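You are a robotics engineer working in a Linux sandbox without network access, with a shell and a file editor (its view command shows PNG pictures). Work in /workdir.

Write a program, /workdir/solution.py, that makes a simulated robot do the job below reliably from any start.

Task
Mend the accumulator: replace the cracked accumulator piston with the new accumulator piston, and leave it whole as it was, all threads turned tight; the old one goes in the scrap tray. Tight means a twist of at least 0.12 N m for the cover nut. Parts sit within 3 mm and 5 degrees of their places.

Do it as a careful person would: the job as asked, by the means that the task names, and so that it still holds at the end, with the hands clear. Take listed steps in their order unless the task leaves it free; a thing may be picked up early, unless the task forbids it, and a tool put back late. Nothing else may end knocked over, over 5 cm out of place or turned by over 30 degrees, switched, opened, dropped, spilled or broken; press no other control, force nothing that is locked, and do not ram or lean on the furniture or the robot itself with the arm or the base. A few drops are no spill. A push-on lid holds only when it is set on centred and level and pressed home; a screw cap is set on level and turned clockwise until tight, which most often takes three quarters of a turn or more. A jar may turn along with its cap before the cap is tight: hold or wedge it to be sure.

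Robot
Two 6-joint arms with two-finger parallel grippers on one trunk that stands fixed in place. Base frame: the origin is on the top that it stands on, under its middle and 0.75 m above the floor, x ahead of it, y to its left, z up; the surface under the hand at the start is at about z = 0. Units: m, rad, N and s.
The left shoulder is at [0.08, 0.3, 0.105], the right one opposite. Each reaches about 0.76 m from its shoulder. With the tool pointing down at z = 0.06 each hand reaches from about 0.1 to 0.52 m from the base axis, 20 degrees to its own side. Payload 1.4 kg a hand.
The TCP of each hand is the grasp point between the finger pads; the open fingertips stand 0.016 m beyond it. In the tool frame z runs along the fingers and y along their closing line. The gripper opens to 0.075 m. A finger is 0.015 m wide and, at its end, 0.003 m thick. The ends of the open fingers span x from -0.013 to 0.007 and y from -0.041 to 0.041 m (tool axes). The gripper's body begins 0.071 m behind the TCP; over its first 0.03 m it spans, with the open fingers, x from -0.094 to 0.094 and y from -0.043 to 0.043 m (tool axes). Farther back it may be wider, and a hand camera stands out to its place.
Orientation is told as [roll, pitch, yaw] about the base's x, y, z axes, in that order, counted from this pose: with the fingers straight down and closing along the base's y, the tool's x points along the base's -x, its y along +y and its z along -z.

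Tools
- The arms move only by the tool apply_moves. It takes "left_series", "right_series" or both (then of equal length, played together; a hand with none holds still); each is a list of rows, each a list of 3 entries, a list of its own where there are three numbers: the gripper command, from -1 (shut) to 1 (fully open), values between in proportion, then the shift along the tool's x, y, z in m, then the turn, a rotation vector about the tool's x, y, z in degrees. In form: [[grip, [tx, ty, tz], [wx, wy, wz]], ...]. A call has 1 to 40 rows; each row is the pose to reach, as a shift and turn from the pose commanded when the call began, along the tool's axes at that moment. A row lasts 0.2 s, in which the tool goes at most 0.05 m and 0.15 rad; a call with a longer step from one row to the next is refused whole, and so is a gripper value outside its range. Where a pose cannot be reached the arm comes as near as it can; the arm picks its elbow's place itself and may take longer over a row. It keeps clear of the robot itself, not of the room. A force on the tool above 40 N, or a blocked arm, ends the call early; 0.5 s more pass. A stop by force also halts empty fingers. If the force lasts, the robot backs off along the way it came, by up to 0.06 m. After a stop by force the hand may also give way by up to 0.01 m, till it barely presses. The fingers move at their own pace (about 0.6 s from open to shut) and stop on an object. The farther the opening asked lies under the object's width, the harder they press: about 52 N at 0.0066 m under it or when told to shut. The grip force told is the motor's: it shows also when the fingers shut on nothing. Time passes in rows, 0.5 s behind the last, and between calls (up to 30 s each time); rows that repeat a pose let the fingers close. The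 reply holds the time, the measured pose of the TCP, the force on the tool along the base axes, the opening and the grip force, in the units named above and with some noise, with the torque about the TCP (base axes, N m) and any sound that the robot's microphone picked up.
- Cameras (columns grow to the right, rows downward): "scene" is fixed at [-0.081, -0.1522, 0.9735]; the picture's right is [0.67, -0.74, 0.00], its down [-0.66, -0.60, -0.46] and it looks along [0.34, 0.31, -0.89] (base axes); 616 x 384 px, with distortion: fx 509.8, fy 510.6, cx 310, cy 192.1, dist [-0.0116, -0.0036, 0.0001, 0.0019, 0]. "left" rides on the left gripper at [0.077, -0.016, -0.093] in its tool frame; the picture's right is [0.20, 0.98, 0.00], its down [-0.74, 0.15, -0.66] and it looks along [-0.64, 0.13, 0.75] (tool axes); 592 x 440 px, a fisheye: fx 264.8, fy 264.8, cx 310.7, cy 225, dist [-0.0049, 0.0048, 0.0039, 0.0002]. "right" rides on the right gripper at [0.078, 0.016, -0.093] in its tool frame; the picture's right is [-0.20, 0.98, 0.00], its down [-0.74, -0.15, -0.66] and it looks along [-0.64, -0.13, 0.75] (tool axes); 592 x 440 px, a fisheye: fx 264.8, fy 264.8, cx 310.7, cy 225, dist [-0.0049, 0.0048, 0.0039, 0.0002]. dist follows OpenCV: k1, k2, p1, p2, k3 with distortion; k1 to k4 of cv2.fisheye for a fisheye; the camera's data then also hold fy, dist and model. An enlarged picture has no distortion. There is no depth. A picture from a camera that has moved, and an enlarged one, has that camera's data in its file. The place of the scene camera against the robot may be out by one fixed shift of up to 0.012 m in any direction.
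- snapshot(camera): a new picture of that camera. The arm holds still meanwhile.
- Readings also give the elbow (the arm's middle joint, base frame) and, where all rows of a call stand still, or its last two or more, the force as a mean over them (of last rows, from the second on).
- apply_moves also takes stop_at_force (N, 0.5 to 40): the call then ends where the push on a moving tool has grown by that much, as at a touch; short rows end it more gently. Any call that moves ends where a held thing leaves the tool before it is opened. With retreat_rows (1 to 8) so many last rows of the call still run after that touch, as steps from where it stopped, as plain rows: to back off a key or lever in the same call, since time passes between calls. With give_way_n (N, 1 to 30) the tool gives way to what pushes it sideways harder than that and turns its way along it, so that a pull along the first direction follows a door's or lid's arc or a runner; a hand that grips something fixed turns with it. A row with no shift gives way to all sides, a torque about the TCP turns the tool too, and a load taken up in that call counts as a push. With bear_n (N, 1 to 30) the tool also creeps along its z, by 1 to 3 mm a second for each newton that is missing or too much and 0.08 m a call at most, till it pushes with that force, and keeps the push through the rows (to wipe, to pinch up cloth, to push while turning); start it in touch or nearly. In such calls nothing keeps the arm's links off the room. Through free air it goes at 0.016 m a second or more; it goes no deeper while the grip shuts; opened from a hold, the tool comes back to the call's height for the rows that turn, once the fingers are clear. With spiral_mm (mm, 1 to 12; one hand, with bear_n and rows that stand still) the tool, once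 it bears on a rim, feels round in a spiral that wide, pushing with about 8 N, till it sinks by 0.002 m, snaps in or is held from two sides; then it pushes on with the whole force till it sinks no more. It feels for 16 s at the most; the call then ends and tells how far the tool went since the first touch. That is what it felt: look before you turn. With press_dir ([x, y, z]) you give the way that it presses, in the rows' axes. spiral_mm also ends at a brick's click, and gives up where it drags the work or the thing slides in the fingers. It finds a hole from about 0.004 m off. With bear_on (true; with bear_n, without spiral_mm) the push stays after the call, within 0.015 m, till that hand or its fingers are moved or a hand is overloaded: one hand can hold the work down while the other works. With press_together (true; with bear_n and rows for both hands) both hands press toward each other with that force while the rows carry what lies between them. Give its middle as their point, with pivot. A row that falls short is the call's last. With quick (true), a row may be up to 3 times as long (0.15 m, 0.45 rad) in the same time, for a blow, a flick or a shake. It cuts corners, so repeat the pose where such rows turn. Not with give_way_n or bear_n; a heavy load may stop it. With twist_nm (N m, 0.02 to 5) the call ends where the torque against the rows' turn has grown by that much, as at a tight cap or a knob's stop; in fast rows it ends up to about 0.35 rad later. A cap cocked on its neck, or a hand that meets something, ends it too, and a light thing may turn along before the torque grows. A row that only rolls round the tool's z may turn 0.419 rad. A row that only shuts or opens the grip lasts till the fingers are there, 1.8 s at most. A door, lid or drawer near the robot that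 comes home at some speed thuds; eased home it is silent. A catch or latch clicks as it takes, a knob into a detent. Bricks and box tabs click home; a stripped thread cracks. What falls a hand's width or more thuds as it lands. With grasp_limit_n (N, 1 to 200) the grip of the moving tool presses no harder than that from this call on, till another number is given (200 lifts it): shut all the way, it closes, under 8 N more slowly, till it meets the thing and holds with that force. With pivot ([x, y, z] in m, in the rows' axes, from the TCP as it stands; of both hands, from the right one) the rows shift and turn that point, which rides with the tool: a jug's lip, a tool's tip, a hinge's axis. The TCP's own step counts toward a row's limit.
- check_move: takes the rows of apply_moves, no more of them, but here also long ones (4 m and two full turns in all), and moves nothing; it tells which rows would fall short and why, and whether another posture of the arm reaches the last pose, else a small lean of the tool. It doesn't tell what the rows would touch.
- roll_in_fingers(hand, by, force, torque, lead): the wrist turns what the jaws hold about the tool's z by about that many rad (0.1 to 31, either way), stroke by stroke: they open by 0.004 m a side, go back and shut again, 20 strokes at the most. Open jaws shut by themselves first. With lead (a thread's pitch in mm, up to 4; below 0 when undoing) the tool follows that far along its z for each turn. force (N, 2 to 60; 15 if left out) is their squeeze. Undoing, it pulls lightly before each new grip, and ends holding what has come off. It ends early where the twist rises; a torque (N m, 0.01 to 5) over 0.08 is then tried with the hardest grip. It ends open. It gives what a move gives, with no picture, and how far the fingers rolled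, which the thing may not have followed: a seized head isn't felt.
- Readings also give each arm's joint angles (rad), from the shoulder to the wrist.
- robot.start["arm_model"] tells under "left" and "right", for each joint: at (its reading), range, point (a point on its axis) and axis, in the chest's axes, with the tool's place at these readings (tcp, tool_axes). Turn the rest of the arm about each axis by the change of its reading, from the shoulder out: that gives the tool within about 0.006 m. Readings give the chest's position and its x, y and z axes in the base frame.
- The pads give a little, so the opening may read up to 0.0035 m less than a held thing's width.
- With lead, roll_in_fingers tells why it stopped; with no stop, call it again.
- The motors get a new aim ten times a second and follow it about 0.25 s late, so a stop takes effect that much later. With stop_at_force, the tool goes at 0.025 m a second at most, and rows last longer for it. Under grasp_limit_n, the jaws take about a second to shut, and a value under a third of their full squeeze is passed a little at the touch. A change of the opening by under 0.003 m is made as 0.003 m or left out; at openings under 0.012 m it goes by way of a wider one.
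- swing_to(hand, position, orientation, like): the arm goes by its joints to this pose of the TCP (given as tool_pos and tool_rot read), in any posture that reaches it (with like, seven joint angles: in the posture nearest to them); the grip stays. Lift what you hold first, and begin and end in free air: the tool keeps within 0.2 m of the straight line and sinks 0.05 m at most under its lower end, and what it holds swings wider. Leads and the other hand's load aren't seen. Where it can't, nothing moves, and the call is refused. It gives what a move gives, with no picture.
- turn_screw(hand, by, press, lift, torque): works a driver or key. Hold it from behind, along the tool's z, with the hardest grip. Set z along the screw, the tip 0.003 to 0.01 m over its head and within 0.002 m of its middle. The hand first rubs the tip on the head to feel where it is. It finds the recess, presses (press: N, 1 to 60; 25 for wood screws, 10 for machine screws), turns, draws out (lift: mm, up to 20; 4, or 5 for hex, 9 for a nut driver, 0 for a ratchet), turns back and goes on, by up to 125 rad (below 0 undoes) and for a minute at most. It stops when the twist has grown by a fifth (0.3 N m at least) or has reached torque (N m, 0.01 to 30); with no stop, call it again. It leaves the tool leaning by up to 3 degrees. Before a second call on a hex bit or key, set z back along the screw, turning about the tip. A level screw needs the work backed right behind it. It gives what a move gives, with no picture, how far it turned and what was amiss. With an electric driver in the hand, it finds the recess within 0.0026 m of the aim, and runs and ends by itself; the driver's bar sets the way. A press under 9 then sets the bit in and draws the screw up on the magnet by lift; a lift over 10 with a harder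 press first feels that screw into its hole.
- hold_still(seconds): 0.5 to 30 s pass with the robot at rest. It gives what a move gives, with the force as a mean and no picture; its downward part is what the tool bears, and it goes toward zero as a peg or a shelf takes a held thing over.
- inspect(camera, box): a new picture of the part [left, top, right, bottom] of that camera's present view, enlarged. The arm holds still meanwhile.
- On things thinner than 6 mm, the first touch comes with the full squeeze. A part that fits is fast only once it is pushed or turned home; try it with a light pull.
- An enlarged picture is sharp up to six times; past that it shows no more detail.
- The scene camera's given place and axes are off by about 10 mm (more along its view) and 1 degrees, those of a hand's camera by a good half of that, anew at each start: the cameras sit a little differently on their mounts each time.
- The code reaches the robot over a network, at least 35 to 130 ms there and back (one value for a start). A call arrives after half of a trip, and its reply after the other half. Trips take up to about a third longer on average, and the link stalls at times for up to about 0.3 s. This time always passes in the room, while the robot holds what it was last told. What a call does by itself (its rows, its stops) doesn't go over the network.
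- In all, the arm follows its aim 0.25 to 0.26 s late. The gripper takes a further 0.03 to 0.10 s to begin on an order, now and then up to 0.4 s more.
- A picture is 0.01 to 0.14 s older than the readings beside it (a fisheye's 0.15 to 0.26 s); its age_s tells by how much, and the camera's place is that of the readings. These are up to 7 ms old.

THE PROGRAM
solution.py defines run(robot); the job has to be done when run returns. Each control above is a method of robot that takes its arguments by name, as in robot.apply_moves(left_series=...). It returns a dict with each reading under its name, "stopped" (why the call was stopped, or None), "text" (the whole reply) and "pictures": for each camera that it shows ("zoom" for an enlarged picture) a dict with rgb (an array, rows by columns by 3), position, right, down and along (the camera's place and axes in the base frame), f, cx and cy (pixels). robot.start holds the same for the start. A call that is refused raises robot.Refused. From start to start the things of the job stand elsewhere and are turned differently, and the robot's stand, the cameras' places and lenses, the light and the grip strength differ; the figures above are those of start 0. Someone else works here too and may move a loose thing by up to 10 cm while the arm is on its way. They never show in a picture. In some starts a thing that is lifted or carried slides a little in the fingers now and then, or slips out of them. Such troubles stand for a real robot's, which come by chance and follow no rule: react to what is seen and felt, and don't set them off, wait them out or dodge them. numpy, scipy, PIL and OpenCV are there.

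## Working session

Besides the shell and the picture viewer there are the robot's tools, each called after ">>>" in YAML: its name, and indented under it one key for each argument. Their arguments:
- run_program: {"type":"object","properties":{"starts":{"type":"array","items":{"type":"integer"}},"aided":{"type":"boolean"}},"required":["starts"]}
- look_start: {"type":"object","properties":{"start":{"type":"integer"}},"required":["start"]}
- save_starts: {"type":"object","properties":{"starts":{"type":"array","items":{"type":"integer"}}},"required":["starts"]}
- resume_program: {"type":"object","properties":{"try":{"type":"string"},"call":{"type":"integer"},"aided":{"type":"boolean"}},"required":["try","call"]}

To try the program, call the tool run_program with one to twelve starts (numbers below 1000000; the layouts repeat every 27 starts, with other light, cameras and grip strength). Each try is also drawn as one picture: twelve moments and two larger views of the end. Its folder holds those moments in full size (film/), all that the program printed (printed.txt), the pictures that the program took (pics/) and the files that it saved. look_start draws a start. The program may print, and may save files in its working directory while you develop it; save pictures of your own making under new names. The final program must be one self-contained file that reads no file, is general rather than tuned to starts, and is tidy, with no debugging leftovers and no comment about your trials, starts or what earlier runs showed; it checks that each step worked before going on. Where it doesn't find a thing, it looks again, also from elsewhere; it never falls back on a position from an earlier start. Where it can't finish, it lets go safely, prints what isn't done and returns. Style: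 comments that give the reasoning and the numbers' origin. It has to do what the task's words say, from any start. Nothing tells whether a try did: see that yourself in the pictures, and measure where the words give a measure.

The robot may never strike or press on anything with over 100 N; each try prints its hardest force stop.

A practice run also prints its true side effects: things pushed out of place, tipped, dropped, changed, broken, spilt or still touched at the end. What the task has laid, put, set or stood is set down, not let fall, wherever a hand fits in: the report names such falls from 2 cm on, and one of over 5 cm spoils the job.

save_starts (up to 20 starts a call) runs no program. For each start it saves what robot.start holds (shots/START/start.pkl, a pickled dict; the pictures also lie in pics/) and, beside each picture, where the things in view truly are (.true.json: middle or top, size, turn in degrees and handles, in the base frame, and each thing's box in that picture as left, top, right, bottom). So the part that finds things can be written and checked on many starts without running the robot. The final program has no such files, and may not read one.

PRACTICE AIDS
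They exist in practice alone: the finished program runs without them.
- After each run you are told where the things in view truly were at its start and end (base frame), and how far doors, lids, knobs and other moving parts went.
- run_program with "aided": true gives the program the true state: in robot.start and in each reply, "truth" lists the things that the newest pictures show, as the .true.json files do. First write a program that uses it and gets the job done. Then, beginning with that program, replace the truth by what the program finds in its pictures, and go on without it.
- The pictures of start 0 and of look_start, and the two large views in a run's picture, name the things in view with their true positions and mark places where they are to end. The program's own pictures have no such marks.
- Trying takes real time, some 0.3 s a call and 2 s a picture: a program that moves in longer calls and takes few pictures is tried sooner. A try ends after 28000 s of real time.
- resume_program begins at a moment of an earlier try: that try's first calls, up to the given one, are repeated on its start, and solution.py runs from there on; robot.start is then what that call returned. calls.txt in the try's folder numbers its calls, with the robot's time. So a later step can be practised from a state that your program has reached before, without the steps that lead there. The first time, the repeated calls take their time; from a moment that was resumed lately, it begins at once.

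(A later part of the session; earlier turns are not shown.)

```bash
cd /workdir && sed -n 420,830p solution.py
```

```text
    return above(yellow, 0.07, 0.03) * above(yellow, 0.8 * red, 0.03)


def brown(light, red, yellow):
    return above(red + yellow, 0.07, 0.03) * above(0.3, red, 0.05)


def scarlet(light, red, yellow):
    return above(red, 0.15, 0.06) * above(0.07, yellow, 0.04)


def rate(view, shape, poses, shifts, pitch, tint=None, alone=True):
    """How much the picture looks like the shape (0 to 1), for each of the poses and each shift.

    The outline has to lie on edges. With a tint, the inside must also have that colour, and round a
    thing that stands alone there must be bare table, which rules out the leaflet's prints of it.
    """
    middle = poses[0][:3, 3] + shifts.mean(0)
    distance = np.linalg.norm(middle - view.pose[:3, 3])
    maps = view.edge_maps(max(1.0, round(pitch * view.f / distance) / 2))
    if tint:
        colours = view.colours()
        maps += [tint(*colours), bare(*colours)]
    u, v = np.meshgrid(*(np.arange(4, n, 8) for n in view.size))
    rays = np.c_[(np.c_[u.ravel(), v.ravel()] - view.centre) / view.f, np.ones(u.size)] @ view.pose[:3, :3].T
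    reach = (put(poses[0], shape.middle)[2] - view.pose[2, 3]) / np.minimum(rays[:, 2:], -0.05)
    seen = view.shows(view.pose[:3, 3] + rays * np.abs(reach), 0.001).reshape(u.shape)
    seen = cv2.resize(seen.astype(np.uint8), tuple(view.size), interpolation=cv2.INTER_NEAREST)
    maps = np.pad(np.where(seen, np.array(maps), HIDDEN), ((0, 0), (1, 1), (1, 1)), constant_values=HIDDEN)

    scores = np.zeros((len(poses), len(shifts)))
    # Which edges show is worked out once for all the shifts within about 13 degrees of view.
    cells = np.unique(np.round((shifts - shifts.mean(0)) / (0.23 * distance)), axis=0, return_inverse=True)[1].ravel()
    for cell in range(cells.max() + 1):
        some = shifts[cells == cell]

        def mean(layer, points):
            uv = np.clip(view.pixel(points + some[:, None]) + 1.5, 0, view.size + 1).astype(int)
            return maps[layer, uv[..., 1], uv[..., 0]].mean(1) if len(points) else 0.0

        for k, T in enumerate(poses):
            there = frame(p=some.mean(0)) @ T
            points, _, normal = view.outline(shape, there)
            few = slice(None, None, 1 + len(points) // 150)
            sector = np.round(np.arctan2(normal[:, 1], normal[:, 0]) / np.pi * 8).astype(int) % 8
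            score = mean(sector[few], put(T, points[few]))
            if tint:
                spokes, eye = points[few][::2] - shape.middle, put(inv(there), view.pose[:3, 3])
                rim = shape.middle + 1.1 * spokes + 0.003 * unit(spokes)
                rim = rim[~shape.hides(eye, eye + 2 * (rim - eye), 0.0015)]
                score = score * np.minimum(mean(8, put(T, shape.middle + 0.75 * spokes)) / 0.6, 1)
                score = score * (np.minimum(mean(9, put(T, rim)) / 0.6, 1) if alone else 1)
            scores[k, cells == cell] = score
    return scores


def peaks(view, uv, normal, reach, keep=5):
    """Along each normal, the offsets (px) and strengths of the strongest edges within reach."""
    offsets, along = np.arange(-reach, reach + 1.0), normal[:, ::-1] * [1, -1]
    slope = 0
    for k in (-1.5, 0, 1.5):
        at = uv[:, None] + offsets[None, :, None] * normal[:, None] + k * along[:, None]
        slope = slope + (sample(view.gx, at) * normal[:, None, :1] + sample(view.gy, at) * normal[:, None, 1:]) / 3
    edge = np.sqrt((slope ** 2).mean(2))
    left, mid, right = edge[:, :-2], edge[:, 1:-1], edge[:, 2:]
    top = np.where((mid > left) & (mid >= right), mid, 0)
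    best = np.argsort(-top, 1)[:, :keep]
    vertex = (0.5 * (left - right) / np.minimum(left - 2 * mid + right, -1e-9)).clip(-0.5, 0.5)
    return offsets[1:-1][best] + np.take_along_axis(vertex, best, 1), np.take_along_axis(top, best, 1)


def pull(offsets, strengths, now, width):
    """Where the nearby edges draw each point to, and how surely (0 to 1)."""
    weight = strengths / (strengths + 0.03) * np.exp(-0.5 * ((offsets - now[:, None]) / width) ** 2)
    total = weight.sum(1)
    return (weight * offsets).sum(1) / (total + 1e-9), total / (total + 0.1)


def fit(terms, T, sigma, first=None, widths=(5, 3.5, 2.5, 1.5, 1, 0.7)):
    """Moves a pose T till the outlines of terms (view, shape) lie on edges.

    sigma says how far it may go (shifts and turns in the shape's own axes), first is a better guess
    to begin from, and the catch narrows through widths (px). Gives the pose and the share of the
    outline that lies on a clear edge.
    """
    # The size is a seventh unknown: it is all that one picture tells of distance, and must not count for too much.
    sigma = np.r_[sigma, terms[0][1].slack / terms[0][1].radius]
    x = np.zeros(7) if first is None else np.r_[gap(inv(T) @ first), 0]

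    def pose(x):
        return T @ step(x[:6]) @ np.diag([1 + x[6]] * 3 + [1])

    for width in widths:
        marks = []
        for view, shape in terms:
            outline = view.outline(shape, pose(x))
            seen = view.shows(put(pose(x), outline[0]))
            if seen.sum() < 12:
                return T, 0.0
            marks.append((view, *(part[seen] for part in outline)))
        found = [peaks(view, uv, normal, int(3 * width + 3)) for view, _, uv, normal in marks]
        offsets, strengths = (np.concatenate(part) for part in zip(*found))

        def moved(x):
            at = pose(x)
            return np.concatenate([((view.pixel(put(at, points)) - uv) * normal).sum(1)
                                   for view, points, uv, normal in marks])

        J = np.array([(moved(x + 1e-6 * e) - moved(x)) / 1e-6 for e in np.eye(7)]).T
        for _ in range(8):
            now = moved(x)
            aim, weight = pull(offsets, strengths, now, width)
            weight = weight / (2 * width + 1) ** 2
            x = x + np.linalg.solve(J.T @ (J * weight[:, None]) + np.diag(sigma ** -2),
                                    J.T @ (weight * (aim - now)) - x / sigma ** 2)
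    near = np.abs(offsets - moved(x)[:, None]) < 1.5
    return T @ step(x[:6]), ((strengths * near).max(1) > 0.025).mean()


def search(view, shape, poses, shifts, pitch, sigma, tint=None, alone=True, tries=3):
    """The best of all poses and shifts, fitted: its pose and its rating."""
    scores = rate(view, shape, poses, shifts, pitch, tint, alone)
    found = []
    for _ in range(tries):
        k, n = np.unravel_index(scores.argmax(), scores.shape)
        T, _ = fit([(view, shape)], frame(p=shifts[n]) @ poses[k], sigma)
        found.append((T, rate(view, shape, [T], np.zeros((1, 3)), 0.001, tint, alone)[0, 0]))
        alike = [np.linalg.norm(gap(inv(poses[k]) @ P)[3:]) < 0.25 for P in poses]
        scores[np.ix_(alike, np.linalg.norm(shifts - shifts[n], axis=1) < 2.5 * pitch)] = 0
    return max(found, key=lambda result: result[1])


# ---------------------------------------------------------------- one arm

JOINTS = [0, 1, 3, 4, 5, 6]             # the readings' third joint is a fixed one
# Friction holds each joint till its aim lies this far off (rad; measured by reversing each joint).
STICK = np.array([0.006, 0.020, 0.012, 0.012, 0.0125, 0.012])
# A run-up: more than each joint's backlash of 0.005 rad, and some 6 mm downward for the hand.
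RUN_UP = np.array([0.010, 0.010, 0.012, -0.022, 0.010, 0.010])
FULL = 0.075                            # the gripper's opening


class Stuck(Exception):
    """The job cannot go on; the text says why."""


class Beyond(Stuck):
    """This arm cannot do a thing, but the other one might."""


class Amiss(Stuck):
    """Something is not as it should be, but the step may work if it begins anew."""


def read_tool(reply, side):
    return frame(Rot.from_euler("xyz", reply[side + "_tool_rot"]).as_matrix() @ DOWN, reply[side + "_tool_pos"])


class Chain:
    """An arm's kinematics, from the robot's own model of it."""

    def __init__(self, start, side):
        model = start["arm_model"][side]
        chest = frame(np.array(start["chest axes"]).T, start["chest position"])
        self.rest, self.range = np.array(model["at"])[JOINTS], np.array(model["range"])[JOINTS].T
        self.points = put(chest, np.array(model["point"])[JOINTS])
        self.axes = unit(np.array(model["axis"])[JOINTS]) @ chest[:3, :3].T
        U, _, V = np.linalg.svd(np.array(model["tool_axes"]).T)
        self.home, self.base = chest @ frame(U @ V, model["tcp"]), self.points[0, :2]

    def links(self, q):
        """The tool's pose, with the point and the axis of each joint."""
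        T, points, axes = np.eye(4), [], []
        turns = Rot.from_rotvec(self.axes * (q - self.rest)[:, None]).as_matrix()
        for p, a, R in zip(self.points, self.axes, turns):
            points.append(put(T, p))
            axes.append(T[:3, :3] @ a)
            T = T @ frame(R, p - R @ p)
        return T @ self.home, np.array(points), np.array(axes)

    def tool(self, q):
        return self.links(q)[0]

    def joints(self, T, q):
        """The joint angles near q that give the pose T, limits aside; None if there are none."""
        for _ in range(25):
            now, points, axes = self.links(q)
            miss = np.r_[T[:3, 3] - now[:3, 3], Rot.from_matrix(T[:3, :3] @ now[:3, :3].T).as_rotvec()]
            if np.abs(miss).max() < 1e-5:
                return q
            J = np.c_[np.cross(axes, now[:3, 3] - points), axes].T
            change = np.linalg.solve(J.T @ J + 1e-7 * np.eye(6), J.T @ miss)
            q = q + change * min(1, 0.4 / np.abs(change).max())
        return None

    def refined(self, T, q):
        """As joints(), for a pose that q nearly gives; with the elbow stretched, q itself has to do."""
        found = self.joints(T, q)
        return q if found is None else found

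    def bearing(self, p):
        return azimuth(p[:2] - self.base)

    def span(self, p):
        return np.linalg.norm(p[:2] - self.base)

    def polar(self, T):
        """Bearing, distance, height, lean (two parts) and roll: paths run straight in these."""
        b = self.bearing(T[:3, 3])
        R = turn(0, 0, -b) @ T[:3, :3] @ DOWN
        lean = unit(np.array([-R[1, 2], R[0, 2]])) * np.arccos(min(1, R[2, 2]))
        return np.r_[b, self.span(T[:3, 3]), T[2, 3], lean, yaw_of(frame(turn(*-lean, 0) @ R))]

    def cartesian(self, u):
        return frame(turn(0, 0, u[0]) @ turn(u[3], u[4], 0) @ turn(0, 0, u[5]) @ DOWN,
                     np.r_[self.base + u[1] * np.array([np.cos(u[0]), np.sin(u[0])]), u[2]])


class Hand:
    """Moves one arm to true poses.

    The joints truly stand at their readings plus an offset, which is learnt from pictures of the
    bolted-down accumulator. Each aim is put ahead of the wanted angle by the joint's friction and
    by its sag under load, which is learnt from where it comes to rest.
    """

    def __init__(self, robot, side):
        self.robot, self.side, self.chain = robot, side, Chain(robot.start, side)
        self.offset, self.sag, self.way = np.zeros((3, 6))
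        self._read(robot.start)
        self.aim, self.opening = self.chain.tool(self.q), self.width
        self.adrift, self.ready = True, False       # see settle(); ready once camera and offsets are measured
        self.lens, self.casts = robot.start["pictures"][side], []
        self.mount = inv(read_tool(robot.start, side)) @ camera_pose(self.lens)

    def _read(self, reply):
        self.reply = reply
        self.q = self.chain.refined(read_tool(reply, self.side), np.array(reply[self.side + "_joint angles"])[JOINTS])
        self.width = reply[self.side + "_grip_width"]

    @property
    def pose(self):
        return self.chain.tool(self.q + self.offset)

    def _joints(self, u):
        """The readings for a polar pose, or None where the wrist's pitch or the elbow forbids it."""
        guess = self.chain.rest.copy()
        guess[[0, 5]] = self.chain.axes[0, 2] * u[[0, 5]] * [1, -1]        # the two arms are mirrored
        q = self.chain.joints(self.chain.cartesian(u), guess)
        if q is not None:
            q = q - self.offset
            # Room is left for the friction's lead, and the elbow stays clear of being stretched.
            if q[3] < self.chain.range[1, 3] - 0.03 and q[2] > 0.3:
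                return q
        return None

    def _solve(self, u):
        """Far out and high up the fingers cannot point down: leans them outward as little as will do."""
        q, low, high = self._joints(u), 0.0, 0.9
        for _ in range(0 if q is not None else 8):
            lean = (low + high) / 2
            found = self._joints(u - [0, 0, 0, 0, lean, 0])
            q, low, high = (q, lean, high) if found is None else (found, low, lean)
        if q is None:
            raise Beyond("a place is out of the arm's reach")
        return q

    def _rows(self, poses):
        grip = float(np.clip(2 * self.opening / FULL - 1, -1, 1))
        rows, last = [], np.zeros(3)
        for T in poses:
            d = gap(inv(self.aim) @ T)
            other = d[3:] - 2 * np.pi * unit(d[3:])         # the same turn, past half a circle
            last = other if np.linalg.norm(other - last) < np.linalg.norm(d[3:] - last) else d[3:]
            rows.append([grip, d[:3].tolist(), np.degrees(last).tolist()])
        return {self.side + "_series": rows}

    def _send(self, aims, **options):
        """Plays poses as rows, split to a row's limits (0.05 m, 0.15 rad; thrice that if quick)."""
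        limit = np.array([0.045, 0.135]) * (3 if options.get("quick") else 1)
        poses = []
        for A, B in zip([self.aim] + aims, aims):
            d = gap(inv(A) @ B)
            n = max(1, int(np.ceil((np.linalg.norm(d.reshape(2, 3), axis=1) / limit).max())))
            poses += [A @ step(d * (k + 1) / n) for k in range(n)]
        for k in range(0, len(poses), 40):
            self._read(self.robot.apply_moves(**self._rows(poses[k:k + 40]), **options))
            self.aim = poses[k:k + 40][-1]
            if self.reply["stopped"] or "out of reach" in self.reply["text"]:
                self.aim, self.adrift = self.chain.tool(self.q), True
                return False
        return True

    def settle(self):
        """Rows count from the commanded pose, which a stop leaves known only roughly: sets it anew, if it can."""
        aim, like = self._aim(self.q), np.insert(self.q, 2, 0).tolist()
        with suppress(self.robot.Refused):
            self._read(self.robot.swing_to(hand=self.side, position=aim[:3, 3].tolist(), like=like,
                                           orientation=Rot.from_matrix(aim[:3, :3] @ DOWN).as_euler("xyz").tolist()))
            self.aim, self.adrift = aim, False

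    def _way(self, goals, pace, swing):
        """The polar poses along a way through goals, at most pace (m) and swing (rad) apart."""
        way = [self.chain.polar(self.pose)]
        for goal in goals:
            a, b = way[-1], self.chain.polar(goal)
            d = b - a
            length = np.linalg.norm(d[:3] * [max(a[1], b[1]), 1, 1])
            n = int(np.ceil(max(length / pace, (abs(d[0] + d[5]) + 2 * np.linalg.norm(d[3:5])) / swing, 1e-6)))
            way += [a + d * (k + 1) / n for k in range(n)] + [b]    # the repeat keeps the corner
        return way

    def _path(self, goals, pace, swing):
        return np.array([self.q] + [self._solve(u) for u in self._way(goals, pace, swing)[1:]])

    def holds(self, T, lean=0.0):
        """Whether the arm takes that pose with no more than so much lean added."""
        return any(self._joints(self.chain.polar(T) - [0, 0, 0, 0, a, 0]) is not None for a in {0.0, lean})

    def poses(self, *goals):
        """The poses that the hand passes on its way through the goals."""
        return [self.chain.cartesian(u) for u in self._way(goals, 0.025, 0.2)]

    def can(self, *goals):
        """Whether the way through the goals is in reach and clear of the robot itself."""
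        try:
            q = self._path(goals, 0.05, 0.3)[1:]
        except Beyond:
            return False
        if ((q < self.chain.range[0]) | (q > self.chain.range[1])).any():
            return False
        # The aims stray from these poses by some mm. So the way is tried 8 mm nearer to the arm's
        # foot, and its end also about 1 cm farther out and to both sides.
        poses = [self.chain.cartesian(self.chain.polar(self.chain.tool(a)) - [0, 0.008, 0, 0, 0, 0])
                 for a in q[::-1 - len(q) // 37][::-1]]
        strays = [(0.025, 0, 0, 0, 0, 0), (-0.025, 0, 0, 0, 0, 0), (0, 0.027, -0.04, 0, 0, 0)]
        rows = self._rows(poses + [self.chain.tool(q[-1] + stray) for stray in strays])
        return "every row is in reach" in self.robot.check_move(**rows)["text"]

    def move(self, *goals, pace=0.03, swing=0.25, exact=False, **options):
        """Goes through the goals; False if it was stopped.

        An exact move ends with a short run-up from above, in which each joint always turns the same
        way. Friction and backlash then repeat, so that its miss can be learnt for the next one.
        """
        q = self._path(goals, pace, swing)
        if exact:
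            q = np.r_[q[:-2], q[-1] - np.outer([1, 1, 1, 0.6, 0.3, 0], RUN_UP)]
        aims = []
        for before, angles in zip(q, q[1:]):
            self.way = np.clip(self.way + (angles - before) / 0.0015, -1, 1)    # reverses within 3 mrad
            aims.append(self._aim(angles + self.way * STICK))
        if swing > 0.135:
            options["quick"] = True
        done = self._send(aims, **options)
        if done and exact:
            self.sag = np.clip(self.sag + 0.9 * (q[-1] - self.q), -0.04, 0.04)
        return done

    def _aim(self, q):
        return self.chain.tool(np.clip(q + self.sag, *(self.chain.range + [[0.004], [-0.004]])))

    def grip(self, opening):
        if opening != self.opening:
            self.opening = opening
            self._send([self.aim])

    def twist(self, angle):
        """Rolls the aim on, clockwise as seen from above, and holds it there for a steady reading."""
        self._send([self.aim @ flat(0, 0, 0, angle)] * 3)

    def correct(self, change):
        """Takes in that the hand truly lies at change @ pose."""
        self.offset = self.chain.refined(change @ self.pose, self.q + self.offset) - self.q

    def look(self, at, radius):
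        """An enlarged picture of the space within radius of a point, by the fisheye's law."""
        d = put(inv(self.pose @ self.mount), at)
        uv = self.lens["f"] * np.arctan2(np.linalg.norm(d[:2]), d[2]) * unit(d[:2]) + [self.lens["cx"], self.lens["cy"]]
        half, size = self.lens["f"] * np.arcsin(min(radius / np.linalg.norm(d), 0.6)), self.lens["rgb"].shape[1::-1]
        uv = np.clip(uv, half / 2, size - half / 2)
        part = np.clip([uv - half, uv + half], 0, size).astype(int).ravel().tolist()
        view = View(self.robot.inspect(camera=self.side, box=part)["pictures"]["zoom"], self.pose @ self.mount)
        self.casts.append(view.cast)
        view.cast = np.median(self.casts, axis=0)       # a close-up may show no table at all
        return view

    def calibrate(self):
        """The camera's given place is up to 20 mm off; the fingers that it sees tell where it is."""
        terms = []
        for opening in (FULL, 0.040, 0.014):
            self.grip(opening)
            view = self.look(put(self.pose, (-0.004, 0, -0.006)), 0.05)
            view.pose = self.mount
            terms.append((view, make_fingers(self.width)))
        shifts = lattice([0.028] * 3, 0.0014)
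        scores = sum(rate(view, shape, [np.eye(4)], shifts, 0.0014)[0] for view, shape in terms)
        tool, match = fit(terms, np.eye(4), [0.008] * 3 + [0.006] * 3, frame(p=shifts[scores.argmax()]))
        if match > 0.8:
            self.mount = inv(tool) @ self.mount
        return match > 0.8


# ---------------------------------------------------------------- the things, and where they are

TRAVEL = 0.098          # what moves about stays this high: 16 mm over the accumulator's top
TIP, PAD = 0.016, 0.012     # the fingertips, and the middle of a grip, lie this far beyond the TCP
SIDE = 0.45             # the wall is 0.56 m or more to the side, and the gripper reaches 0.1 m from its TCP
CELL = 0.005
# How far a fit may move a thing from its guess: shifts (m), tilts and turn (rad).
STANDING = (0.005, 0.005, 0.003, 0.015, 0.015, 0.15)
```

```bash
cd /workdir && sed -n 830,1230p solution.py
```

```text
STANDING = (0.005, 0.005, 0.003, 0.015, 0.015, 0.15)
LYING = (0.003, 0.003, 0.003, 0.1, 0.1, 0.1)
TILTED = (0.005, 0.005, 0.005, 0.1, 0.1, 0.15)
ASKEW = (0.01, 0.01, 0.01, 0.06, 0.06, 0.06)
SIGHTED = (0.005, 0.005, 0.005, 0.02, 0.02, 0.02)
GRIPPED = (0.0012, 0.0012, 0.003, 0.03, 0.03, 0.08)
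SEATED = (0.0006, 0.0006, 0.002, 0.01, 0.01, 0.15)
# Things rate 0.55 to 0.95. Look-alikes rate under 0.3 on the table, and up to 0.65 among the
# accumulator's many edges; an overturned nut rates up to 0.72 as an upright one.
SEEN, PERCHED, SURE = 0.45, 0.7, 0.8


def lies_on_side(T):
    return abs(T[2, 2]) < 0.7


class Thing:
    """A loose thing. It looks the same after a turn by period (0 if it is round).

    grip is the TCP's height over its foot when it is taken, opening the fingers' gap before that,
    and width the range that they read when shut on it. seat is its place in the accumulator's
    frame, and falls are the poses in which it can lie other than upright.
    """

    def __init__(self, name, shape, tint, period, grip=0.0, opening=0.0, width=(0, 0), seat=None, falls=()):
        self.name, self.shape, self.tint, self.period = name, shape, tint, period
        self.grip, self.jaws, self.seat, self.falls = grip, (opening, width), seat, falls
        self.pitch = max(0.0015, 0.08 * shape.radius)       # of a search for it
        self.slack = 0.005 if shape is SPRING else 0.0025   # of its seen height: one coil looks like the next
        self.pose, self.fitted = None, seat is not None     # pose: where it was last seen
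        self.cramped = False                                # whether the fingers have no room to take it squarely
        self.level = 0.0                                    # the height of what it lies on

    @property
    def centre(self):
        return put(self.pose, self.shape.middle)

    @property
    def upright(self):
        return self.pose[2, 2] > 0.7

    @property
    def by_disc(self):
        """Whether it is a fallen piston: that lies over its stem, and is taken across its disc of 55 mm."""
        return self.shape is PISTON and self.pose is not None and not self.upright

    @property
    def opening(self):
        return 0.062 if self.by_disc else self.jaws[0]

    @property
    def width(self):
        return (0.051, 0.057) if self.by_disc else (0.006, FULL) if self.cramped else self.jaws[1]

    def turns(self, T):
        """T and its turns on the spot, so close that the outline moves by little more than a search's pitch."""
        period, spot = 2 * np.pi if lies_on_side(T) else self.period, frame(p=put(T, self.shape.middle))
        n = int(np.ceil(period * self.shape.radius / (1.5 * self.pitch)))
        return [spot @ flat(0, 0, 0, wrap(k * period / n, period)) @ inv(spot) @ T for k in range(n)] or [T]

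    def square(self, yaw):
        """The heading nearest to yaw at which the pads lie flat against it."""
        if lies_on_side(self.pose):
            return yaw + wrap(azimuth(self.pose[:3, 2]) - yaw, np.pi)
        if self.shape is NUT:
            return yaw + wrap(azimuth(self.pose[:3, 0]) - yaw, self.period)
        return yaw

    def breadth(self, T):
        """The opening that it fills between fingers at T."""
        return 2 * np.abs(put(inv(T) @ self.pose, self.shape.points)[:, 1]).max()

    def head_first(self, T):
        """Whether it lies with its top where the fingers at T point, so that they would turn it head down."""
        return self.shape is not SPRING and lies_on_side(self.pose) and T[:3, 2] @ self.pose[:3, 2] > 0.4

    def grasp(self, yaw, lean):
        """The hand's pose on it. On a fallen part the fingertips end just above the table, or the tray's rim."""
        if self.upright or self.by_disc:
            p = put(self.pose, (0, 0, 0.004 if self.by_disc else self.grip - PAD))
        else:
            p = np.r_[self.centre[:2], put(self.pose, self.shape.points)[:, 2].min() + 0.0075]
        return stance(p, yaw, lean) @ flat(0, 0, -PAD)


class Bench:
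    """What is known of the work place, and the looks that keep it true.

    The accumulator is bolted down, so its pose (base) fixes the frame of all other poses.
    """

    def __init__(self, robot):
        self.hands = [Hand(robot, "left"), Hand(robot, "right")]
        self.main = self.hand = self.hands[0]       # the arm for the accumulator, and the one now at work
        self.base, self.leaflets, self.knocks = None, [], 0
        # The grips leave the fingertips 3 to 4 mm above whatever lies round each fitted part. The
        # widths are the parts' own, less up to 3.5 mm for the pads; a nut may be held by its flange.
        self.nuts = [Thing("cover nut", NUT, brass, np.pi / 3, 0.0205, 0.028, (0.0128, 0.0195), flat(*c, DECK),
                           [NUT.tipped(np.pi), NUT.tipped(1.75, np.pi / 6)]) for c in circle(STUD_R, 3)]
        self.cover = Thing("cover", COVER, grey, THIRD, 0.027, 0.056, (0.034, 0.040), flat(0, 0, SEAT))
        self.spring = Thing("spring", SPRING, brass, 0, 0.028, 0.044, (0.020, 0.026), flat(0, 0, SPRING_Z),
                            [SPRING.tipped(np.pi / 2)])
        self.old, self.new = (Thing(name, PISTON, tint, 0, 0.043, 0.040, (0.0128, 0.0175), flat(0, 0, PISTON_Z),
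                                    [PISTON.tipped(2.25), PISTON.tipped(np.pi / 2)])
                              for name, tint in (("cracked piston", brown), ("new piston", white)))
        self.new.fitted = False
        self.tray = Thing("scrap tray", TRAY, scarlet, np.pi)
        self.things = self.nuts + [self.cover, self.spring, self.old, self.new, self.tray]
        # The thing in the fingers, and its pose in the tool's frame: when it was gripped, and now.
        self.load, self.gripped, self.held = None, None, None
        self.tried = []         # the grips so far at the part that is being picked up
        # The table in cells of 5 mm, those seen to be bare or behind paper, and where parts are to be laid.
        self.cells = (lattice((0.3, 0.6, 0), CELL) + (0.3, 0, 0)).reshape(121, 241, 3)
        self.bare, self.paper = np.zeros((2, 121, 241), np.uint8)
        self.places = {}

    @property
    def body(self):
        return CLOSED_BODY if self.cover.fitted else OPEN_BODY

    def solids(self, *but):
        """Shape and pose of all that stands about, save the things named."""
        solids = [(t.shape, t.pose) for t in self.things if t not in (self.load, *but)]
        solids += [(OPEN_BODY, self.base)] * (OPEN_BODY not in but) + [(LEAFLET, T) for T in self.leaflets]
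        return [(shape, T) for shape, T in solids if T is not None]

    def clearance(self, T, opening, *but):
        """How near the hand at T comes to what stands about."""
        points = put(T, hand_points(opening))
        return min(shape.distance(put(inv(at), points)).min() for shape, at in self.solids(*but))

    def masked(self, thing, T):
        """The share of a part that other things hide from the camera of the hand at T."""
        eye, points = (T @ self.hand.mount)[:3, 3], put(thing.pose, thing.shape.points)
        hidden = [shape.hides(put(inv(at), eye), put(inv(at), points)) for shape, at in self.solids(thing)]
        return np.any(hidden, axis=0).mean()

    def leeway(self, poses):
        """How near hand and load come to a leaflet, the only thing that they cannot pass over."""
        points = hand_points(FULL)
        if self.load:
            points = np.r_[points, put(self.held, self.load.shape.points)]
        return min((LEAFLET.distance(put(inv(at) @ T, points)).min() for at in self.leaflets for T in poses), default=1)

    def dress(self, view, *but):
        """Tells a hand camera's view where it is and what stands in its way."""
        pose = self.hand.pose
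        view.pose, view.blockers = pose @ self.hand.mount, self.solids(*but) + [(make_fingers(self.hand.width), pose)]
        if self.load and self.load not in but:
            view.blockers.append((self.load.shape, pose @ self.held))
        return view

    # ---- the accumulator

    def discover(self, p):
        """The pose at which a hand that is still degrees off sees the accumulator near p, and its rating."""
        hand, but = self.hand, (OPEN_BODY, self.cover, *self.nuts)
        yaws = np.arange(60) * np.pi / 30 if self.base is None else yaw_of(self.base) + np.array([-0.1, 0, 0.1])
        shifts = np.concatenate([lattice((0.16, 0.16, 0), 0.005) + (0, 0, z) for z in (-0.02, 0, 0.02)])
        seen, _ = search(self.dress(hand.look(p, 0.3), *but), self.body, [flat(*p, yaw) for yaw in yaws],
                         shifts, 0.005, ASKEW, tries=4)
        view = self.dress(hand.look(put(seen, (0, 0, 0.04)), 0.1), *but)
        thirds = [seen @ flat(0, 0, 0, k * THIRD) for k in range(3)]
        if self.base is None:
            seen = thirds[rate(view, PLATE, thirds, lattice([0.004] * 3, 0.002), 0.003).max(1).argmax()]
        return search(view, self.body, [seen], lattice([0.009] * 3, 0.003), 0.003, ASKEW)

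    def anchor(self, sights):
        """Takes the least offsets of the joints (some 0.03 rad) that make the sights agree and stand level.

        Each sight is the joints' readings and the accumulator's pose in the tool's frame. Those of
        the first arm also fix where the accumulator is taken to be.
        """
        hand, first = self.hand, not any(hand.ready for hand in self.hands)
        seen = hand.pose @ sights[-1][1]
        base = flat(*seen[:2, 3], 0, yaw_of(seen)) if first else self.base

        def moved(x):
            return base @ flat(x[6], x[7], 0, x[8]) if first else base

        def misfit(x):
            misses = [gap(inv(moved(x)) @ hand.chain.tool(q + x[:6]) @ T) for q, T in sights]
            return np.r_[(misses / np.repeat([0.001, 0.005], 3)).ravel(), x[:6] / 0.03, x[6:]]

        x = least_squares(misfit, np.zeros(9), x_scale=0.01, loss="soft_l1").x      # one poor sight must not rule
        hand.offset, self.base = x[:6], moved(x)
        for thing in self.things:
            if thing.fitted and first:
                thing.pose = self.base @ thing.seat

    def sight(self):
        """Looks at the accumulator, and corrects by it where the hand is and how it holds its load."""
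        for _ in range(2):
            view = self.hand.look(put(self.base, (0, 0, 0.05)), 0.075)
            self.dress(view, OPEN_BODY, *[self.cover] * self.cover.fitted)
            for span, pitch, tries, enough in ((0.005, 0.0025, 1, 0.55), (0.027, 0.003, 3, 0.45)):
                shifts = lattice([span] * 3, pitch)
                seen, rating = search(view, self.body, [self.base], shifts, pitch, SIGHTED, tries=tries)
                # Hand and load hide up to half of it, so only the rest is judged.
                if HIDDEN + (rating - HIDDEN) / max(view.share(self.body, seen), 0.35) > enough:
                    self.hand.correct(self.base @ inv(seen))
                    if self.load:
                        self.measure(view)
                    return view
        raise Amiss("the accumulator cannot be made out")

    # ---- the parts

    def measure(self, view):
        """Finds the load in the fingers anew: it may have been pushed in a little, or slid out to their tips."""
        pose, load = self.hand.pose, self.load
        within = 2 * load.shape.middle[2] - (load.grip - TIP)
        shifts = np.outer(np.arange(-0.006, within + 0.004, 0.001), (0, 0, -1))
        self.dress(view, load)
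        seen, rating = search(view, load.shape, [pose @ self.gripped], shifts, 0.0015, GRIPPED, tries=2)
        if rating > 0.35 and view.share(load.shape, seen) > 0.4:
            self.held = inv(pose) @ seen

    def at_seat(self, view, thing):
        """Whether the picture shows a part in its seat, or a nut on its stud; notes its pose if so."""
        rise = (FREE - DECK) * (thing in self.nuts)
        guess = self.base @ raised(thing.seat, rise / 2)
        tint, shape = brass if thing.tint is brass else None, {PISTON: STEM, COVER: BOSS}.get(thing.shape, thing.shape)
        seen, rating = search(self.dress(view, thing), shape, thing.turns(guess) if tint else [guess],
                              lattice((0, 0, rise / 2 + 0.001), 0.001), 0.001, SEATED, tint, False, 2)
        off = gap(inv(guess) @ seen)
        least = 0.3 if tint else SEEN       # without the brass its place rates 0.1; between the fingers it rates 0.4
        if rating < least or np.linalg.norm(off[:2]) > 0.003 or abs(off[2]) > rise / 2 + thing.slack:
            return False
        thing.pose = seen
        return True

    def match(self, view, thing, guess, span, level):
        """The pose and rating of a thing that lies as in guess, but turned and moved by up to span.

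        What has fallen onto the accumulator may lie 0.4 rad from level, which takes several fits to follow.
        """
        sigma = LYING if lies_on_side(guess) else TILTED if level > TRAY_FLOOR else STANDING
        seen, rating = search(view, thing.shape, thing.turns(guess), lattice((span, span, 0), thing.pitch),
                              thing.pitch, sigma, thing.tint, level == 0)
        for _ in range(4 * (sigma is TILTED and rating > 0.35)):
            seen, rating = search(view, thing.shape, [seen], lattice((0.006, 0.006, 0.003), thing.pitch),
                                  thing.pitch, sigma, thing.tint, False, 2)
        twins = [T for shape, T in self.solids(thing) if shape is thing.shape]
        return seen, rating * all(apart(T, seen) > thing.shape.radius for T in twins)

    def spot(self, thing, span):
        """Takes a close look at a thing: whether it is within span of where it last was. Notes its pose."""
        before, view = thing.centre, self.hand.look(thing.centre, thing.shape.radius + 0.035)
        seen, rating = self.match(self.dress(view, thing), thing, thing.pose, span, thing.level)
        if rating > SEEN:
            thing.pose = seen
        return rating > SEEN and np.linalg.norm((thing.centre - before)[:2]) < span

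    def seek(self, view, thing, around, spans, levels):
        """Whether the picture shows a thing near a point, lying in any way on one of those levels. Notes its pose.

        The outlines of a part's ways to lie are much alike. It has seldom fallen, so upright gets a small lead.
        """
        best = least = PERCHED if max(levels) > TRAY_FLOOR else SEEN
        yaw = 0 if thing.pose is None else yaw_of(thing.pose)
        self.dress(view, thing)
        for rest, span, level in product((np.eye(4), *thing.falls), spans, levels):
            if best < SURE:
                seen, rating = self.match(view, thing, flat(*around[:2], level, yaw) @ rest, span, level)
                if rating > best:
                    thing.pose, thing.level = seen, level
                    best = rating + 0.05 * (thing.upright and level <= TRAY_FLOOR)
        return best > least

    # ---- the table

    def chart(self, view):
        """Notes the cells that a picture shows as bare table (its own grey, without edges), and as paper."""
        eye, colours = view.pose[:3, 3], view.colours()
        near = np.linalg.norm(self.cells - eye, axis=2) < 2.2 * eye[2]      # flatter rays are too coarse
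        near[near] = self.dress(view).shows(self.cells[near], 0.004)
        edges = cv2.blur(np.sqrt((view.gx ** 2 + view.gy ** 2).mean(2)), (7, 7))
        uv = view.pixel(self.cells[near])[None]
        self.bare[near] = (sample(bare(*colours), uv) > 0.5)[0] & (sample(edges, uv) < 0.035)[0]
        self.paper[near] = sample(colours[0], uv)[0] > 1.8

    def find_leaflets(self):
        """A leaflet's foot is a straight line of 0.42 m, with bare table before it and paper behind.

        A wall's foot passes for one too, which does no harm.
        """
        grid, paper = lattice((0.5, 0.8, 0), CELL).reshape(201, -1, 3), self.paper.copy()

        def index(points):
            return (points - self.cells[0, 0])[..., 1::-1] / CELL + 1

        def best(T):
            def at(mask, depth):
                return sample(np.pad(mask, 1).astype(np.float32), index(put(T, grid + (depth, 0, 0))))

            edge = (at(paper, 0.005) - at(paper, -0.005)) * at(self.bare, -0.025)
            length = cv2.blur(edge - at(self.bare, 0.005) - at(self.bare, 0.04), (85, 1)) * 85 * CELL
            return length.max(), T @ frame(p=grid.reshape(-1, 3)[length.argmax()])

        self.leaflets = []
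        for _ in range(4):
            length, T = max((best(flat(0.3, 0, 0, yaw)) for yaw in np.arange(-1.1, 1.1, 0.02)), key=lambda b: b[0])
            if length < 0.12:       # no other pale thing is as long
                return
            self.leaflets.append(T)
            face = index(put(T, np.c_[box(-0.03, 0.3, -0.24, 0.24), np.zeros(4)])) - 1
            cv2.fillConvexPoly(paper, face.astype(np.int32), 0)

    def margins(self, thing, places):
        """For each cell, the room that would be left round a part laid there and round the fingers."""
        cells, grid = self.cells.reshape(-1, 3), cv2.medianBlur(self.bare, 3)       # single cells are only stains
        free = cv2.distanceTransform(np.pad(grid, 1), cv2.DIST_L2, 5)[1:-1, 1:-1].ravel() * CELL
        # The open fingers take 28 mm, and the hand widens upward, so beside tall things it takes more.
        free = free - max(thing.shape.radius, 0.028)
        for shape, T in self.solids(thing) + [(t.shape, T) for t, T in places.items()]:
            if shape in (TRAY, LEAFLET):
                gaps = shape.distance(put(inv(T), cells))
            else:
                gaps = np.linalg.norm(cells[:, :2] - T[:2, 3], axis=1) - shape.radius
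            free = np.minimum(free, gaps - max(thing.shape.radius, 0.043 if shape in (OPEN_BODY, LEAFLET) else 0.028))
        return free

    def usable(self, hands):
        """For each cell, whether all these hands reach it, straight down and with 35 mm to spare."""
        x, y, _ = self.cells.reshape(-1, 3).T
        spans = self.spans(hands)
        return ((spans > 0.18) & (spans < 0.43)).all(0) & (x > 0.13) & (np.abs(y) < SIDE)

    def spans(self, hands):
        return np.array([np.linalg.norm(self.cells[..., :2] - hand.chain.base, axis=2).ravel() for hand in hands])

    def plan(self, things, hands):
        """Gives parts places that these hands reach, with a margin of up to 35 mm; False if there are none.

        A place lies near the accumulator, and if it can where the fingers still get at the part,
        straight down, after someone has moved it by 10 cm. The largest part chooses first.
        """
        cells, usable = self.cells.reshape(-1, 3), self.usable(hands)
        awkward = np.maximum(np.abs(self.spans(hands) - 0.29) - 0.05, 0).max(0) + np.maximum(0.2 - cells[:, 0], 0)
        cost = np.linalg.norm(cells - self.base[:3, 3], axis=1) + 8 * awkward
        for most in np.arange(0.035, 0.001, -0.006):
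            places, least = {t: T for t, T in self.places.items() if t not in things}, most
            for thing in sorted(things, key=lambda t: -t.shape.radius):
                margins = np.where(usable, self.margins(thing, places), -1).clip(max=most)
                best = (cost - 40 * margins).argmin()       # 1 mm of margin is worth a detour of 4 cm
                places[thing], least = frame(p=cells[best]), min(least, margins[best])
            if least > 0.4 * most:
                self.places = places
                return True
        return False


# ---------------------------------------------------------------- the job

PITCH = 0.00125         # of the studs' thread
TWIST = 0.25            # N m: twice what is asked, since the reading is good to only about 0.1 N m
WRIST = 6.2             # N m per rad that the wrist's roll lags its aim (measured against a tight nut)
LEANS = np.linspace(0, 0.6, 6)      # at 0.6 rad the gripper's body is still 1.5 cm above the fingertips
ROLLS = np.array([0, 1, -1, 2, -2, 3, -3]) * np.pi / 6


class Job(Bench):
    """The steps of the repair. One arm does them; the other helps with what is out of its reach."""

    # ---- getting about

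    def go(self, *goals, **options):
        """A move through free air that has to arrive, load and all."""
        arrived = self.hand.move(*goals, **options)
        self.check_load()
        if not arrived and self.hand.reply["stopped"]:
            self.knocks += 1            # a new look may explain one or two, but the arm must not go on ramming
            raise (Amiss if self.knocks < 3 else Stuck)("the arm met something on its way")
        if not arrived:
            raise Beyond("a place is out of reach")

    def check_load(self):
        if self.load and self.hand.width < self.load.width[0] - 0.002:
            self.load.pose, self.load = self.hand.pose @ self.held, None
            raise Amiss("it slipped from the fingers")
        if self.load and "left the tool" in (self.hand.reply["stopped"] or ""):
            raise Amiss("it came loose in the fingers")

    def height(self):
        """The TCP's height for travel."""
        if self.load and not self.load.upright:
            return TRAVEL + PAD + self.load.shape.radius
        return TRAVEL + (max(self.held[2, 3], TIP) if self.load else TIP)

    def route(self, goal):
        """Up, over and down, drawn in as far as the leaflets demand.

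        Nearer than 0.2 m to its foot the arm has no room to roll the hand.
        """
        chain, z, ways = self.hand.chain, self.height(), []
        top = [np.r_[u[:2], max(z, u[2]), u[3:]] for u in map(chain.polar, (self.hand.pose, goal))]
        for most in (np.inf, 0.28, 0.24, 0.2):
            swing = [np.r_[u[0], np.clip(u[1], 0.2, most), u[2:]] for u in top if not 0.2 <= u[1] <= most]
            ways.append([chain.cartesian(u) for u in top[:1] + swing + top[1:]] + [goal])
        return max(ways, key=lambda way: min(round(self.leeway(self.hand.poses(*way)), 3), 0.025))
```

```bash
cd /workdir && sed -n 1230,1530p solution.py
```

```text
        return max(ways, key=lambda way: min(round(self.leeway(self.hand.poses(*way)), 3), 0.025))

    def reaches(self, goal, *further):
        """Whether the hand can travel to goal, and on from there."""
        way = self.route(goal) + list(further)
        return self.leeway(self.hand.poses(*way)) > 0 and self.hand.can(*way)

    def travel(self, goal):
        way = self.route(goal)
        if self.hand.adrift:
            self.go(way[0], pace=0.015)
            self.hand.settle()
        self.go(*way, exact=True)

    def reach(self, goal, tolerance):
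        """After an exact move: makes up for what the readings say is missing. Height matters less."""
        for _ in range(3):
            if np.linalg.norm((goal - self.hand.pose)[:3, 3] * [1, 1, 0.6]) > tolerance:
                self.go(goal, pace=0.012, exact=True)

    def park(self, hand):
        """Lifts an arm, draws it in to 0.2 m from its foot, and turns it away from the middle."""
        u, away = hand.chain.polar(hand.pose), 0.5 * np.sign(hand.chain.base[1])
        ways = [[hand.chain.cartesian(np.r_[b, r, max(z, u[2]), 0, 0, roll])
                 for b, r, roll in ((u[0], u[1], u[5]), (u[0], 0.2, 0), (away, 0.2, 0))] for z in (0.2, 0.3)]
        hand.move(*max(ways, key=lambda way: min(self.leeway(hand.poses(*way)), 0.01)))

    def vantage(self, p, z=0.135):
        """A pose over p, or as near as the leaflets and the arm's reach allow; the camera looks ahead."""
        chain, z = self.hand.chain, max(z, self.height())
        spans = [*np.arange(min(chain.span(p), 0.44), 0.21, -0.02), 0.21]
        poses = [chain.cartesian(np.r_[chain.bearing(p), span, z, 0, 0, 0]) for span in spans]
        return next((T for T in poses if self.leeway([T]) > 0.03), poses[-1])

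    def look_at(self, p, radius):
        """Goes to where the camera sees p, and takes a picture; None if the hand cannot get there."""
        if not self.reaches(self.vantage(p)):
            return None
        self.travel(self.vantage(p))
        return self.hand.look(np.r_[p[:2], 0], radius)

    def fan(self, first):
        """Points across the bench in front of the arm, 0.15 m apart, those near first ahead."""
        chain = self.hand.chain
        points = [chain.cartesian(np.r_[b * np.sign(chain.base[1]), r, 0, 0, 0, 0])[:3, 3]
                  for r in (0.23, 0.38) for b in np.arange(-1.3, 1.1, 0.15 / r)]
        return sorted((p for p in points if abs(p[1]) < SIDE), key=lambda p: np.linalg.norm(p[:2] - first[:2]))

    def look_round(self):
        """Swings the drawn-in arm across the bench, and yields at each halt the point that its camera faces.

        That high and that near its foot the hand passes whatever stands there.
        """
        chain = self.hand.chain
        for bearing in np.linspace(0.5, -1.3, 6) * np.sign(chain.base[1]):
            lookout = chain.cartesian(np.r_[bearing, 0.2, 0.2, 0, 0, 0])
            if self.reaches(lookout):
                self.travel(lookout)
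                yield chain.cartesian(np.r_[bearing, 0.3, 0, 0, 0, 0])[:3, 3]

    def use(self, hand):
        """Puts that arm to work. At first it measures its camera's place and its joints' offsets, and looks about."""
        if hand is not self.hand:
            self.park(self.hand)
            self.hand = hand
        if hand.ready:
            return
        if not any(hand.calibrate() for _ in self.look_round()):
            raise Beyond("the camera does not make out the fingers")
        hand.grip(self.cover.opening)
        sights = []
        for p in self.look_round():
            seen, rating = self.discover(p)
            if rating > 0.55:           # it rates 0.65 to 0.9, the leaflet's prints of it under 0.4
                sights.append((hand.q, inv(hand.pose) @ seen))
                self.anchor(sights)
        if not sights:
            raise Beyond("the accumulator is not to be seen")
        best = {thing: SEEN for thing in (self.tray, self.new) if thing.pose is None}
        for p in self.look_round():
            view = hand.look(p, 0.3)
            for thing in [thing for thing in best if best[thing] < SURE]:
                seen, rating = self.match(self.dress(view, thing), thing, flat(*p), 0.22, 0)
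                if rating > best[thing]:
                    thing.pose, best[thing] = seen, rating
            self.chart(view)
        self.find_leaflets()
        hand.ready = True

    def behold(self):
        self.travel(self.vantage(self.base[:3, 3], 0.125))
        return self.sight()

    # ---- finding things

    def survey(self):
        """Finds what there is, picks the arm for the accumulator, and plans where each part is laid down."""
        for hand in self.hands:
            self.park(hand)
        try:
            self.use(self.hands[0])
        except Beyond:
            self.use(self.hands[1])
        # The left arm has the free side of the bench, so it takes the job unless it is clearly farther.
        self.main = min(self.hands, key=lambda hand: hand.chain.span(self.base[:3, 3]) - 0.02 * (hand.side == "left"))
        self.use(self.main)
        self.behold()
        self.scout(self.nuts + [self.cover, self.spring])

    def scout(self, things, *helpers):
        """Gives parts places to be laid on; where the chart shows no room, it is drawn anew."""
        hands = [self.hand, *helpers]
        if not self.plan(things, hands):
            for p in self.look_round():
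                self.chart(self.hand.look(p, 0.3))
            if not self.plan(things, hands):
                raise Stuck("there is no room to lay a part down")

    def find(self, thing):
        """Looks for a thing round where it last was, on the accumulator and in the tray, then all over the bench."""
        last, looks = self.base[:3, 3], []
        if thing.pose is not None:
            last = thing.centre
            perches = [(self.base, (0.005, SEAT, DECK, STUD_TOP)), (self.tray.pose, (TRAY_FLOOR,))]
            looks = [(last, (0.02, 0.12), (0,))] + [
                (T[:3, 3], (0.06,), levels) for T, levels in perches
                if thing is not self.tray and T is not None and apart(T, thing.pose) < 0.15]
        for p, spans, levels in looks + [(p, (0.12,), (0,)) for p in self.fan(last)]:
            view = self.look_at(p, 0.12 + 0.5 * thing.shape.radius)
            if view and self.seek(view, thing, p, spans, levels):
                return
        raise Beyond(f"the {thing.name} is not to be found")

    # ---- taking things

    def approach(self, thing, leans):
        """The most natural heading, lean (the first is best) and opening that leave the hand room at a loose part.

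        The fingers lean about their closing line, so that they still lie flat against the part. As a
        last resort, a nut or the spring is taken at any heading, with only 3 mm to spare on each side.
        """
        bearing, options = self.hand.chain.bearing(thing.centre), []
        grips = list(product({round(thing.square(bearing + roll), 6) for roll in ROLLS}, leans, [False]))
        if thing.shape in (NUT, SPRING):
            grips += product(bearing + np.arange(-7, 8) * np.pi / 12, np.linspace(-1, 1, 5) * LEANS[-1], [True])
        for yaw, lean, cramped in grips:
            T = thing.grasp(yaw, lean)
            opening = thing.breadth(T) + 0.006 if cramped else thing.opening + 0.008
            room = min(self.clearance(raised(T, rise), share * opening, thing)
                       for rise, share in ((0.04, 1), (0.02, 1), (0, 1), (0, 0.6)))
            if room > 0.002 and self.hand.holds(raised(T, 0.012)):
                awkward = 20 + abs(thing.square(yaw) - yaw) if cramped else (
                    abs(yaw - bearing) + 6 * abs(abs(lean) - leans[0]) + 10 * thing.head_first(T))
                hidden = max(self.masked(thing, raised(T, 0.008)) - 0.2, 0)
                failed = sum(apart(T, U) < 0.015 and np.linalg.norm(gap(inv(T) @ U)[3:]) < 0.35 for U in self.tried)
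                cost = awkward + 200 * max(0.012 - room, 0) + 30 * hidden + 12 * failed
                options.append((cost, yaw, lean, cramped, opening))
        for _, yaw, lean, cramped, opening in sorted(options):
            if self.reaches(thing.grasp(yaw, lean)):
                self.tried.append(thing.grasp(yaw, lean))
                thing.cramped = cramped
                return yaw, lean, opening
        raise Beyond(f"the hand cannot get at the {thing.name}")

    def shut(self, thing):
        """Closes on a part; False, with the fingers open again, if the width is not the part's."""
        hand, opening = self.hand, self.hand.opening
        hand.grip(thing.width[0])       # shut all the way at once, a finger would strike a fixed part with 40 N
        hand.grip(0)
        if not thing.width[0] <= hand.width <= thing.width[1]:
            hand.grip(opening)
            return False
        # The pads bring its axis into the plane midway between them.
        seen, plane = inv(hand.pose) @ thing.pose, np.array([1, 0, 1])
        squared = turn(*np.cross(seen[:3, 2], unit(seen[:3, 2] * plane))) @ seen[:3, :3]
        self.load, self.gripped = thing, frame(squared, seen[:3, 3] * plane)
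        self.held = self.gripped
        return True

    def lift(self):
        """Draws the load straight up, slowly while it may still be in its guide."""
        start, thing = self.hand.pose, self.load
        self.hand.move(raised(start, 0.03), pace=0.006, swing=0.1)
        self.check_load()
        # The arm may sag by 1 cm under its new load; a part that is held back lets the readings rise by 4 mm.
        if self.hand.pose[2, 3] < start[2, 3] + 0.01:
            self.hand.move(start, pace=0.006, swing=0.1)
            self.let_go()
            raise Amiss("it does not come away")
        thing.fitted = False

    def take_out(self, thing, lean):
        """Takes a part from its seat in the accumulator."""
        hand, thing.pose = self.hand, self.base @ thing.seat
        hand.grip(thing.opening)
        grasps = (thing.grasp(hand.chain.bearing(thing.centre) + roll, lean) for roll in ROLLS)
        goal = next((T for T in grasps if self.reaches(T)), None)
        if goal is None:
            raise Beyond(f"the hand cannot get at the {thing.name}")
        self.travel(raised(goal, 0.03))
        self.reach(raised(goal, 0.03), 0.003)
        if self.at_seat(self.sight(), thing):
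            self.reach(raised(goal, 0.003), 0.001)
            self.sight()
            self.reach(goal, 0.0008)
            if self.shut(thing):
                return self.lift()
        raise Amiss("it was not met in its seat")

    def take(self, thing, leans):
        """Comes down on a loose part and lifts it. It may be moved meanwhile, so each look must agree with the last."""
        yaw, lean, opening = self.approach(thing, leans)
        self.hand.grip(opening)
        self.travel(raised(thing.grasp(yaw, lean), 0.035))
        for rise, allowed in ((0.035, 0.015), (0.008, 0.005)):
            self.reach(raised(thing.grasp(yaw, lean), rise), 0.002)
            if not self.spot(thing, allowed):
                return False
            yaw = yaw if thing.cramped else thing.square(yaw)
        self.reach(thing.grasp(yaw, lean), 0.0008)
        if self.shut(thing):
            self.lift()
        return self.load is thing

    def pick_up(self, thing, least):
        """Takes a part from wherever it lies, upright and with the fingers leaning by least or more."""
        self.tried = []
        for _ in range(10):
            self.find(thing)
            if not thing.upright:
                if self.take(thing, (LEANS[-1], -LEANS[-1], 0)):
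                    self.turn_up(thing)
            elif self.take(thing, LEANS[LEANS >= least]):
                return
        raise Stuck(f"the {thing.name} cannot be picked up")

    # ---- putting things down

    def carrying(self, place, yaw):
        """The pose in which the hand faces yaw and has its load upright at a place."""
        level = flat(*place[:3, 3]) @ inv(self.held)
        return flat(*place[:3, 3], yaw - heading(level)) @ inv(self.held)

    def hold_over(self, place, yaws=None):
        """A pose that holds the load at a place, with room for the hand; yaws are its headings, the best first."""
        if yaws is None:
            yaws = self.hand.chain.bearing(place[:3, 3]) + ROLLS
        poses = [self.carrying(place, yaw) for yaw in yaws]
        costs = [0.25 * k + 200 * max(0.012 - self.clearance(T, self.load.opening, self.tray), 0)
                 + 2 * (not self.hand.holds(T)) for k, T in enumerate(poses)]
        for k in np.argsort(costs):
            if self.hand.holds(poses[k], 0.15) and self.reaches(poses[k]):
                return poses[k]
        raise Beyond(f"there is no way to bring the {self.load.name} to its place")

    def press(self, goal, beyond=0.005):
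        """Lowers the load to just beyond goal, and tells how far above that aim it came to rest.

        The arm gives about 2 N per mm, so this is a light touch that needs no force reading.
        """
        aim = raised(goal, -beyond)
        self.hand.move(aim, pace=0.004, swing=0.1)
        self.check_load()
        return self.hand.pose[2, 3] - aim[2, 3]

    def let_go(self):
        """Eases the push, opens, and rises clear of the part."""
        hand, thing = self.hand, self.load
        hand.move(hand.pose)
        thing.pose, self.load, opening = hand.pose @ self.held, None, thing.opening
        hand.grip(opening)
        self.go(raised(hand.pose, 0.03), pace=0.01)

    def lower(self, goal, most=0.025):
        """Feels for the surface that the load meets at that pose or up to most below it, and lets go there."""
        self.reach(raised(goal, 0.014), 0.0015)
        for depth in np.arange(-0.001, most, 0.005):
            short = self.press(goal, depth)
            if short > 0.003:
                break
        self.let_go()

    def set_down(self, place):
        """Stands the load on the table or in the tray; True if it is then seen there."""
        goal, thing = self.hold_over(place), self.load
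        self.travel(raised(goal, 0.03))
        self.measure(self.hand.look(put(self.hand.pose @ self.held, thing.shape.middle), thing.shape.radius + 0.03))
        self.lower(self.carrying(place, heading(goal)))
        thing.level = place[2, 3]
        thing.pose = flat(*thing.pose[:2, 3], thing.level, yaw_of(thing.pose))
        return self.spot(thing, 0.015)

    def turn_up(self, thing):
        """Sets a fallen part down turned by 1.2 rad, from where it tips onto its foot, or from its head onto its side.

        The fingers took it leaning one way and let go leaning the other. If they could not take it
        so, it is only carried to where they have room for that.
        """
        hand, grip = self.hand, self.hand.pose
        lean = np.arcsin(grip[:3, 2] @ turn(0, 0, heading(grip))[:, 0])
        proper = -LEANS[-1] if thing.head_first(thing.grasp(heading(grip), LEANS[-1])) else LEANS[-1]
```

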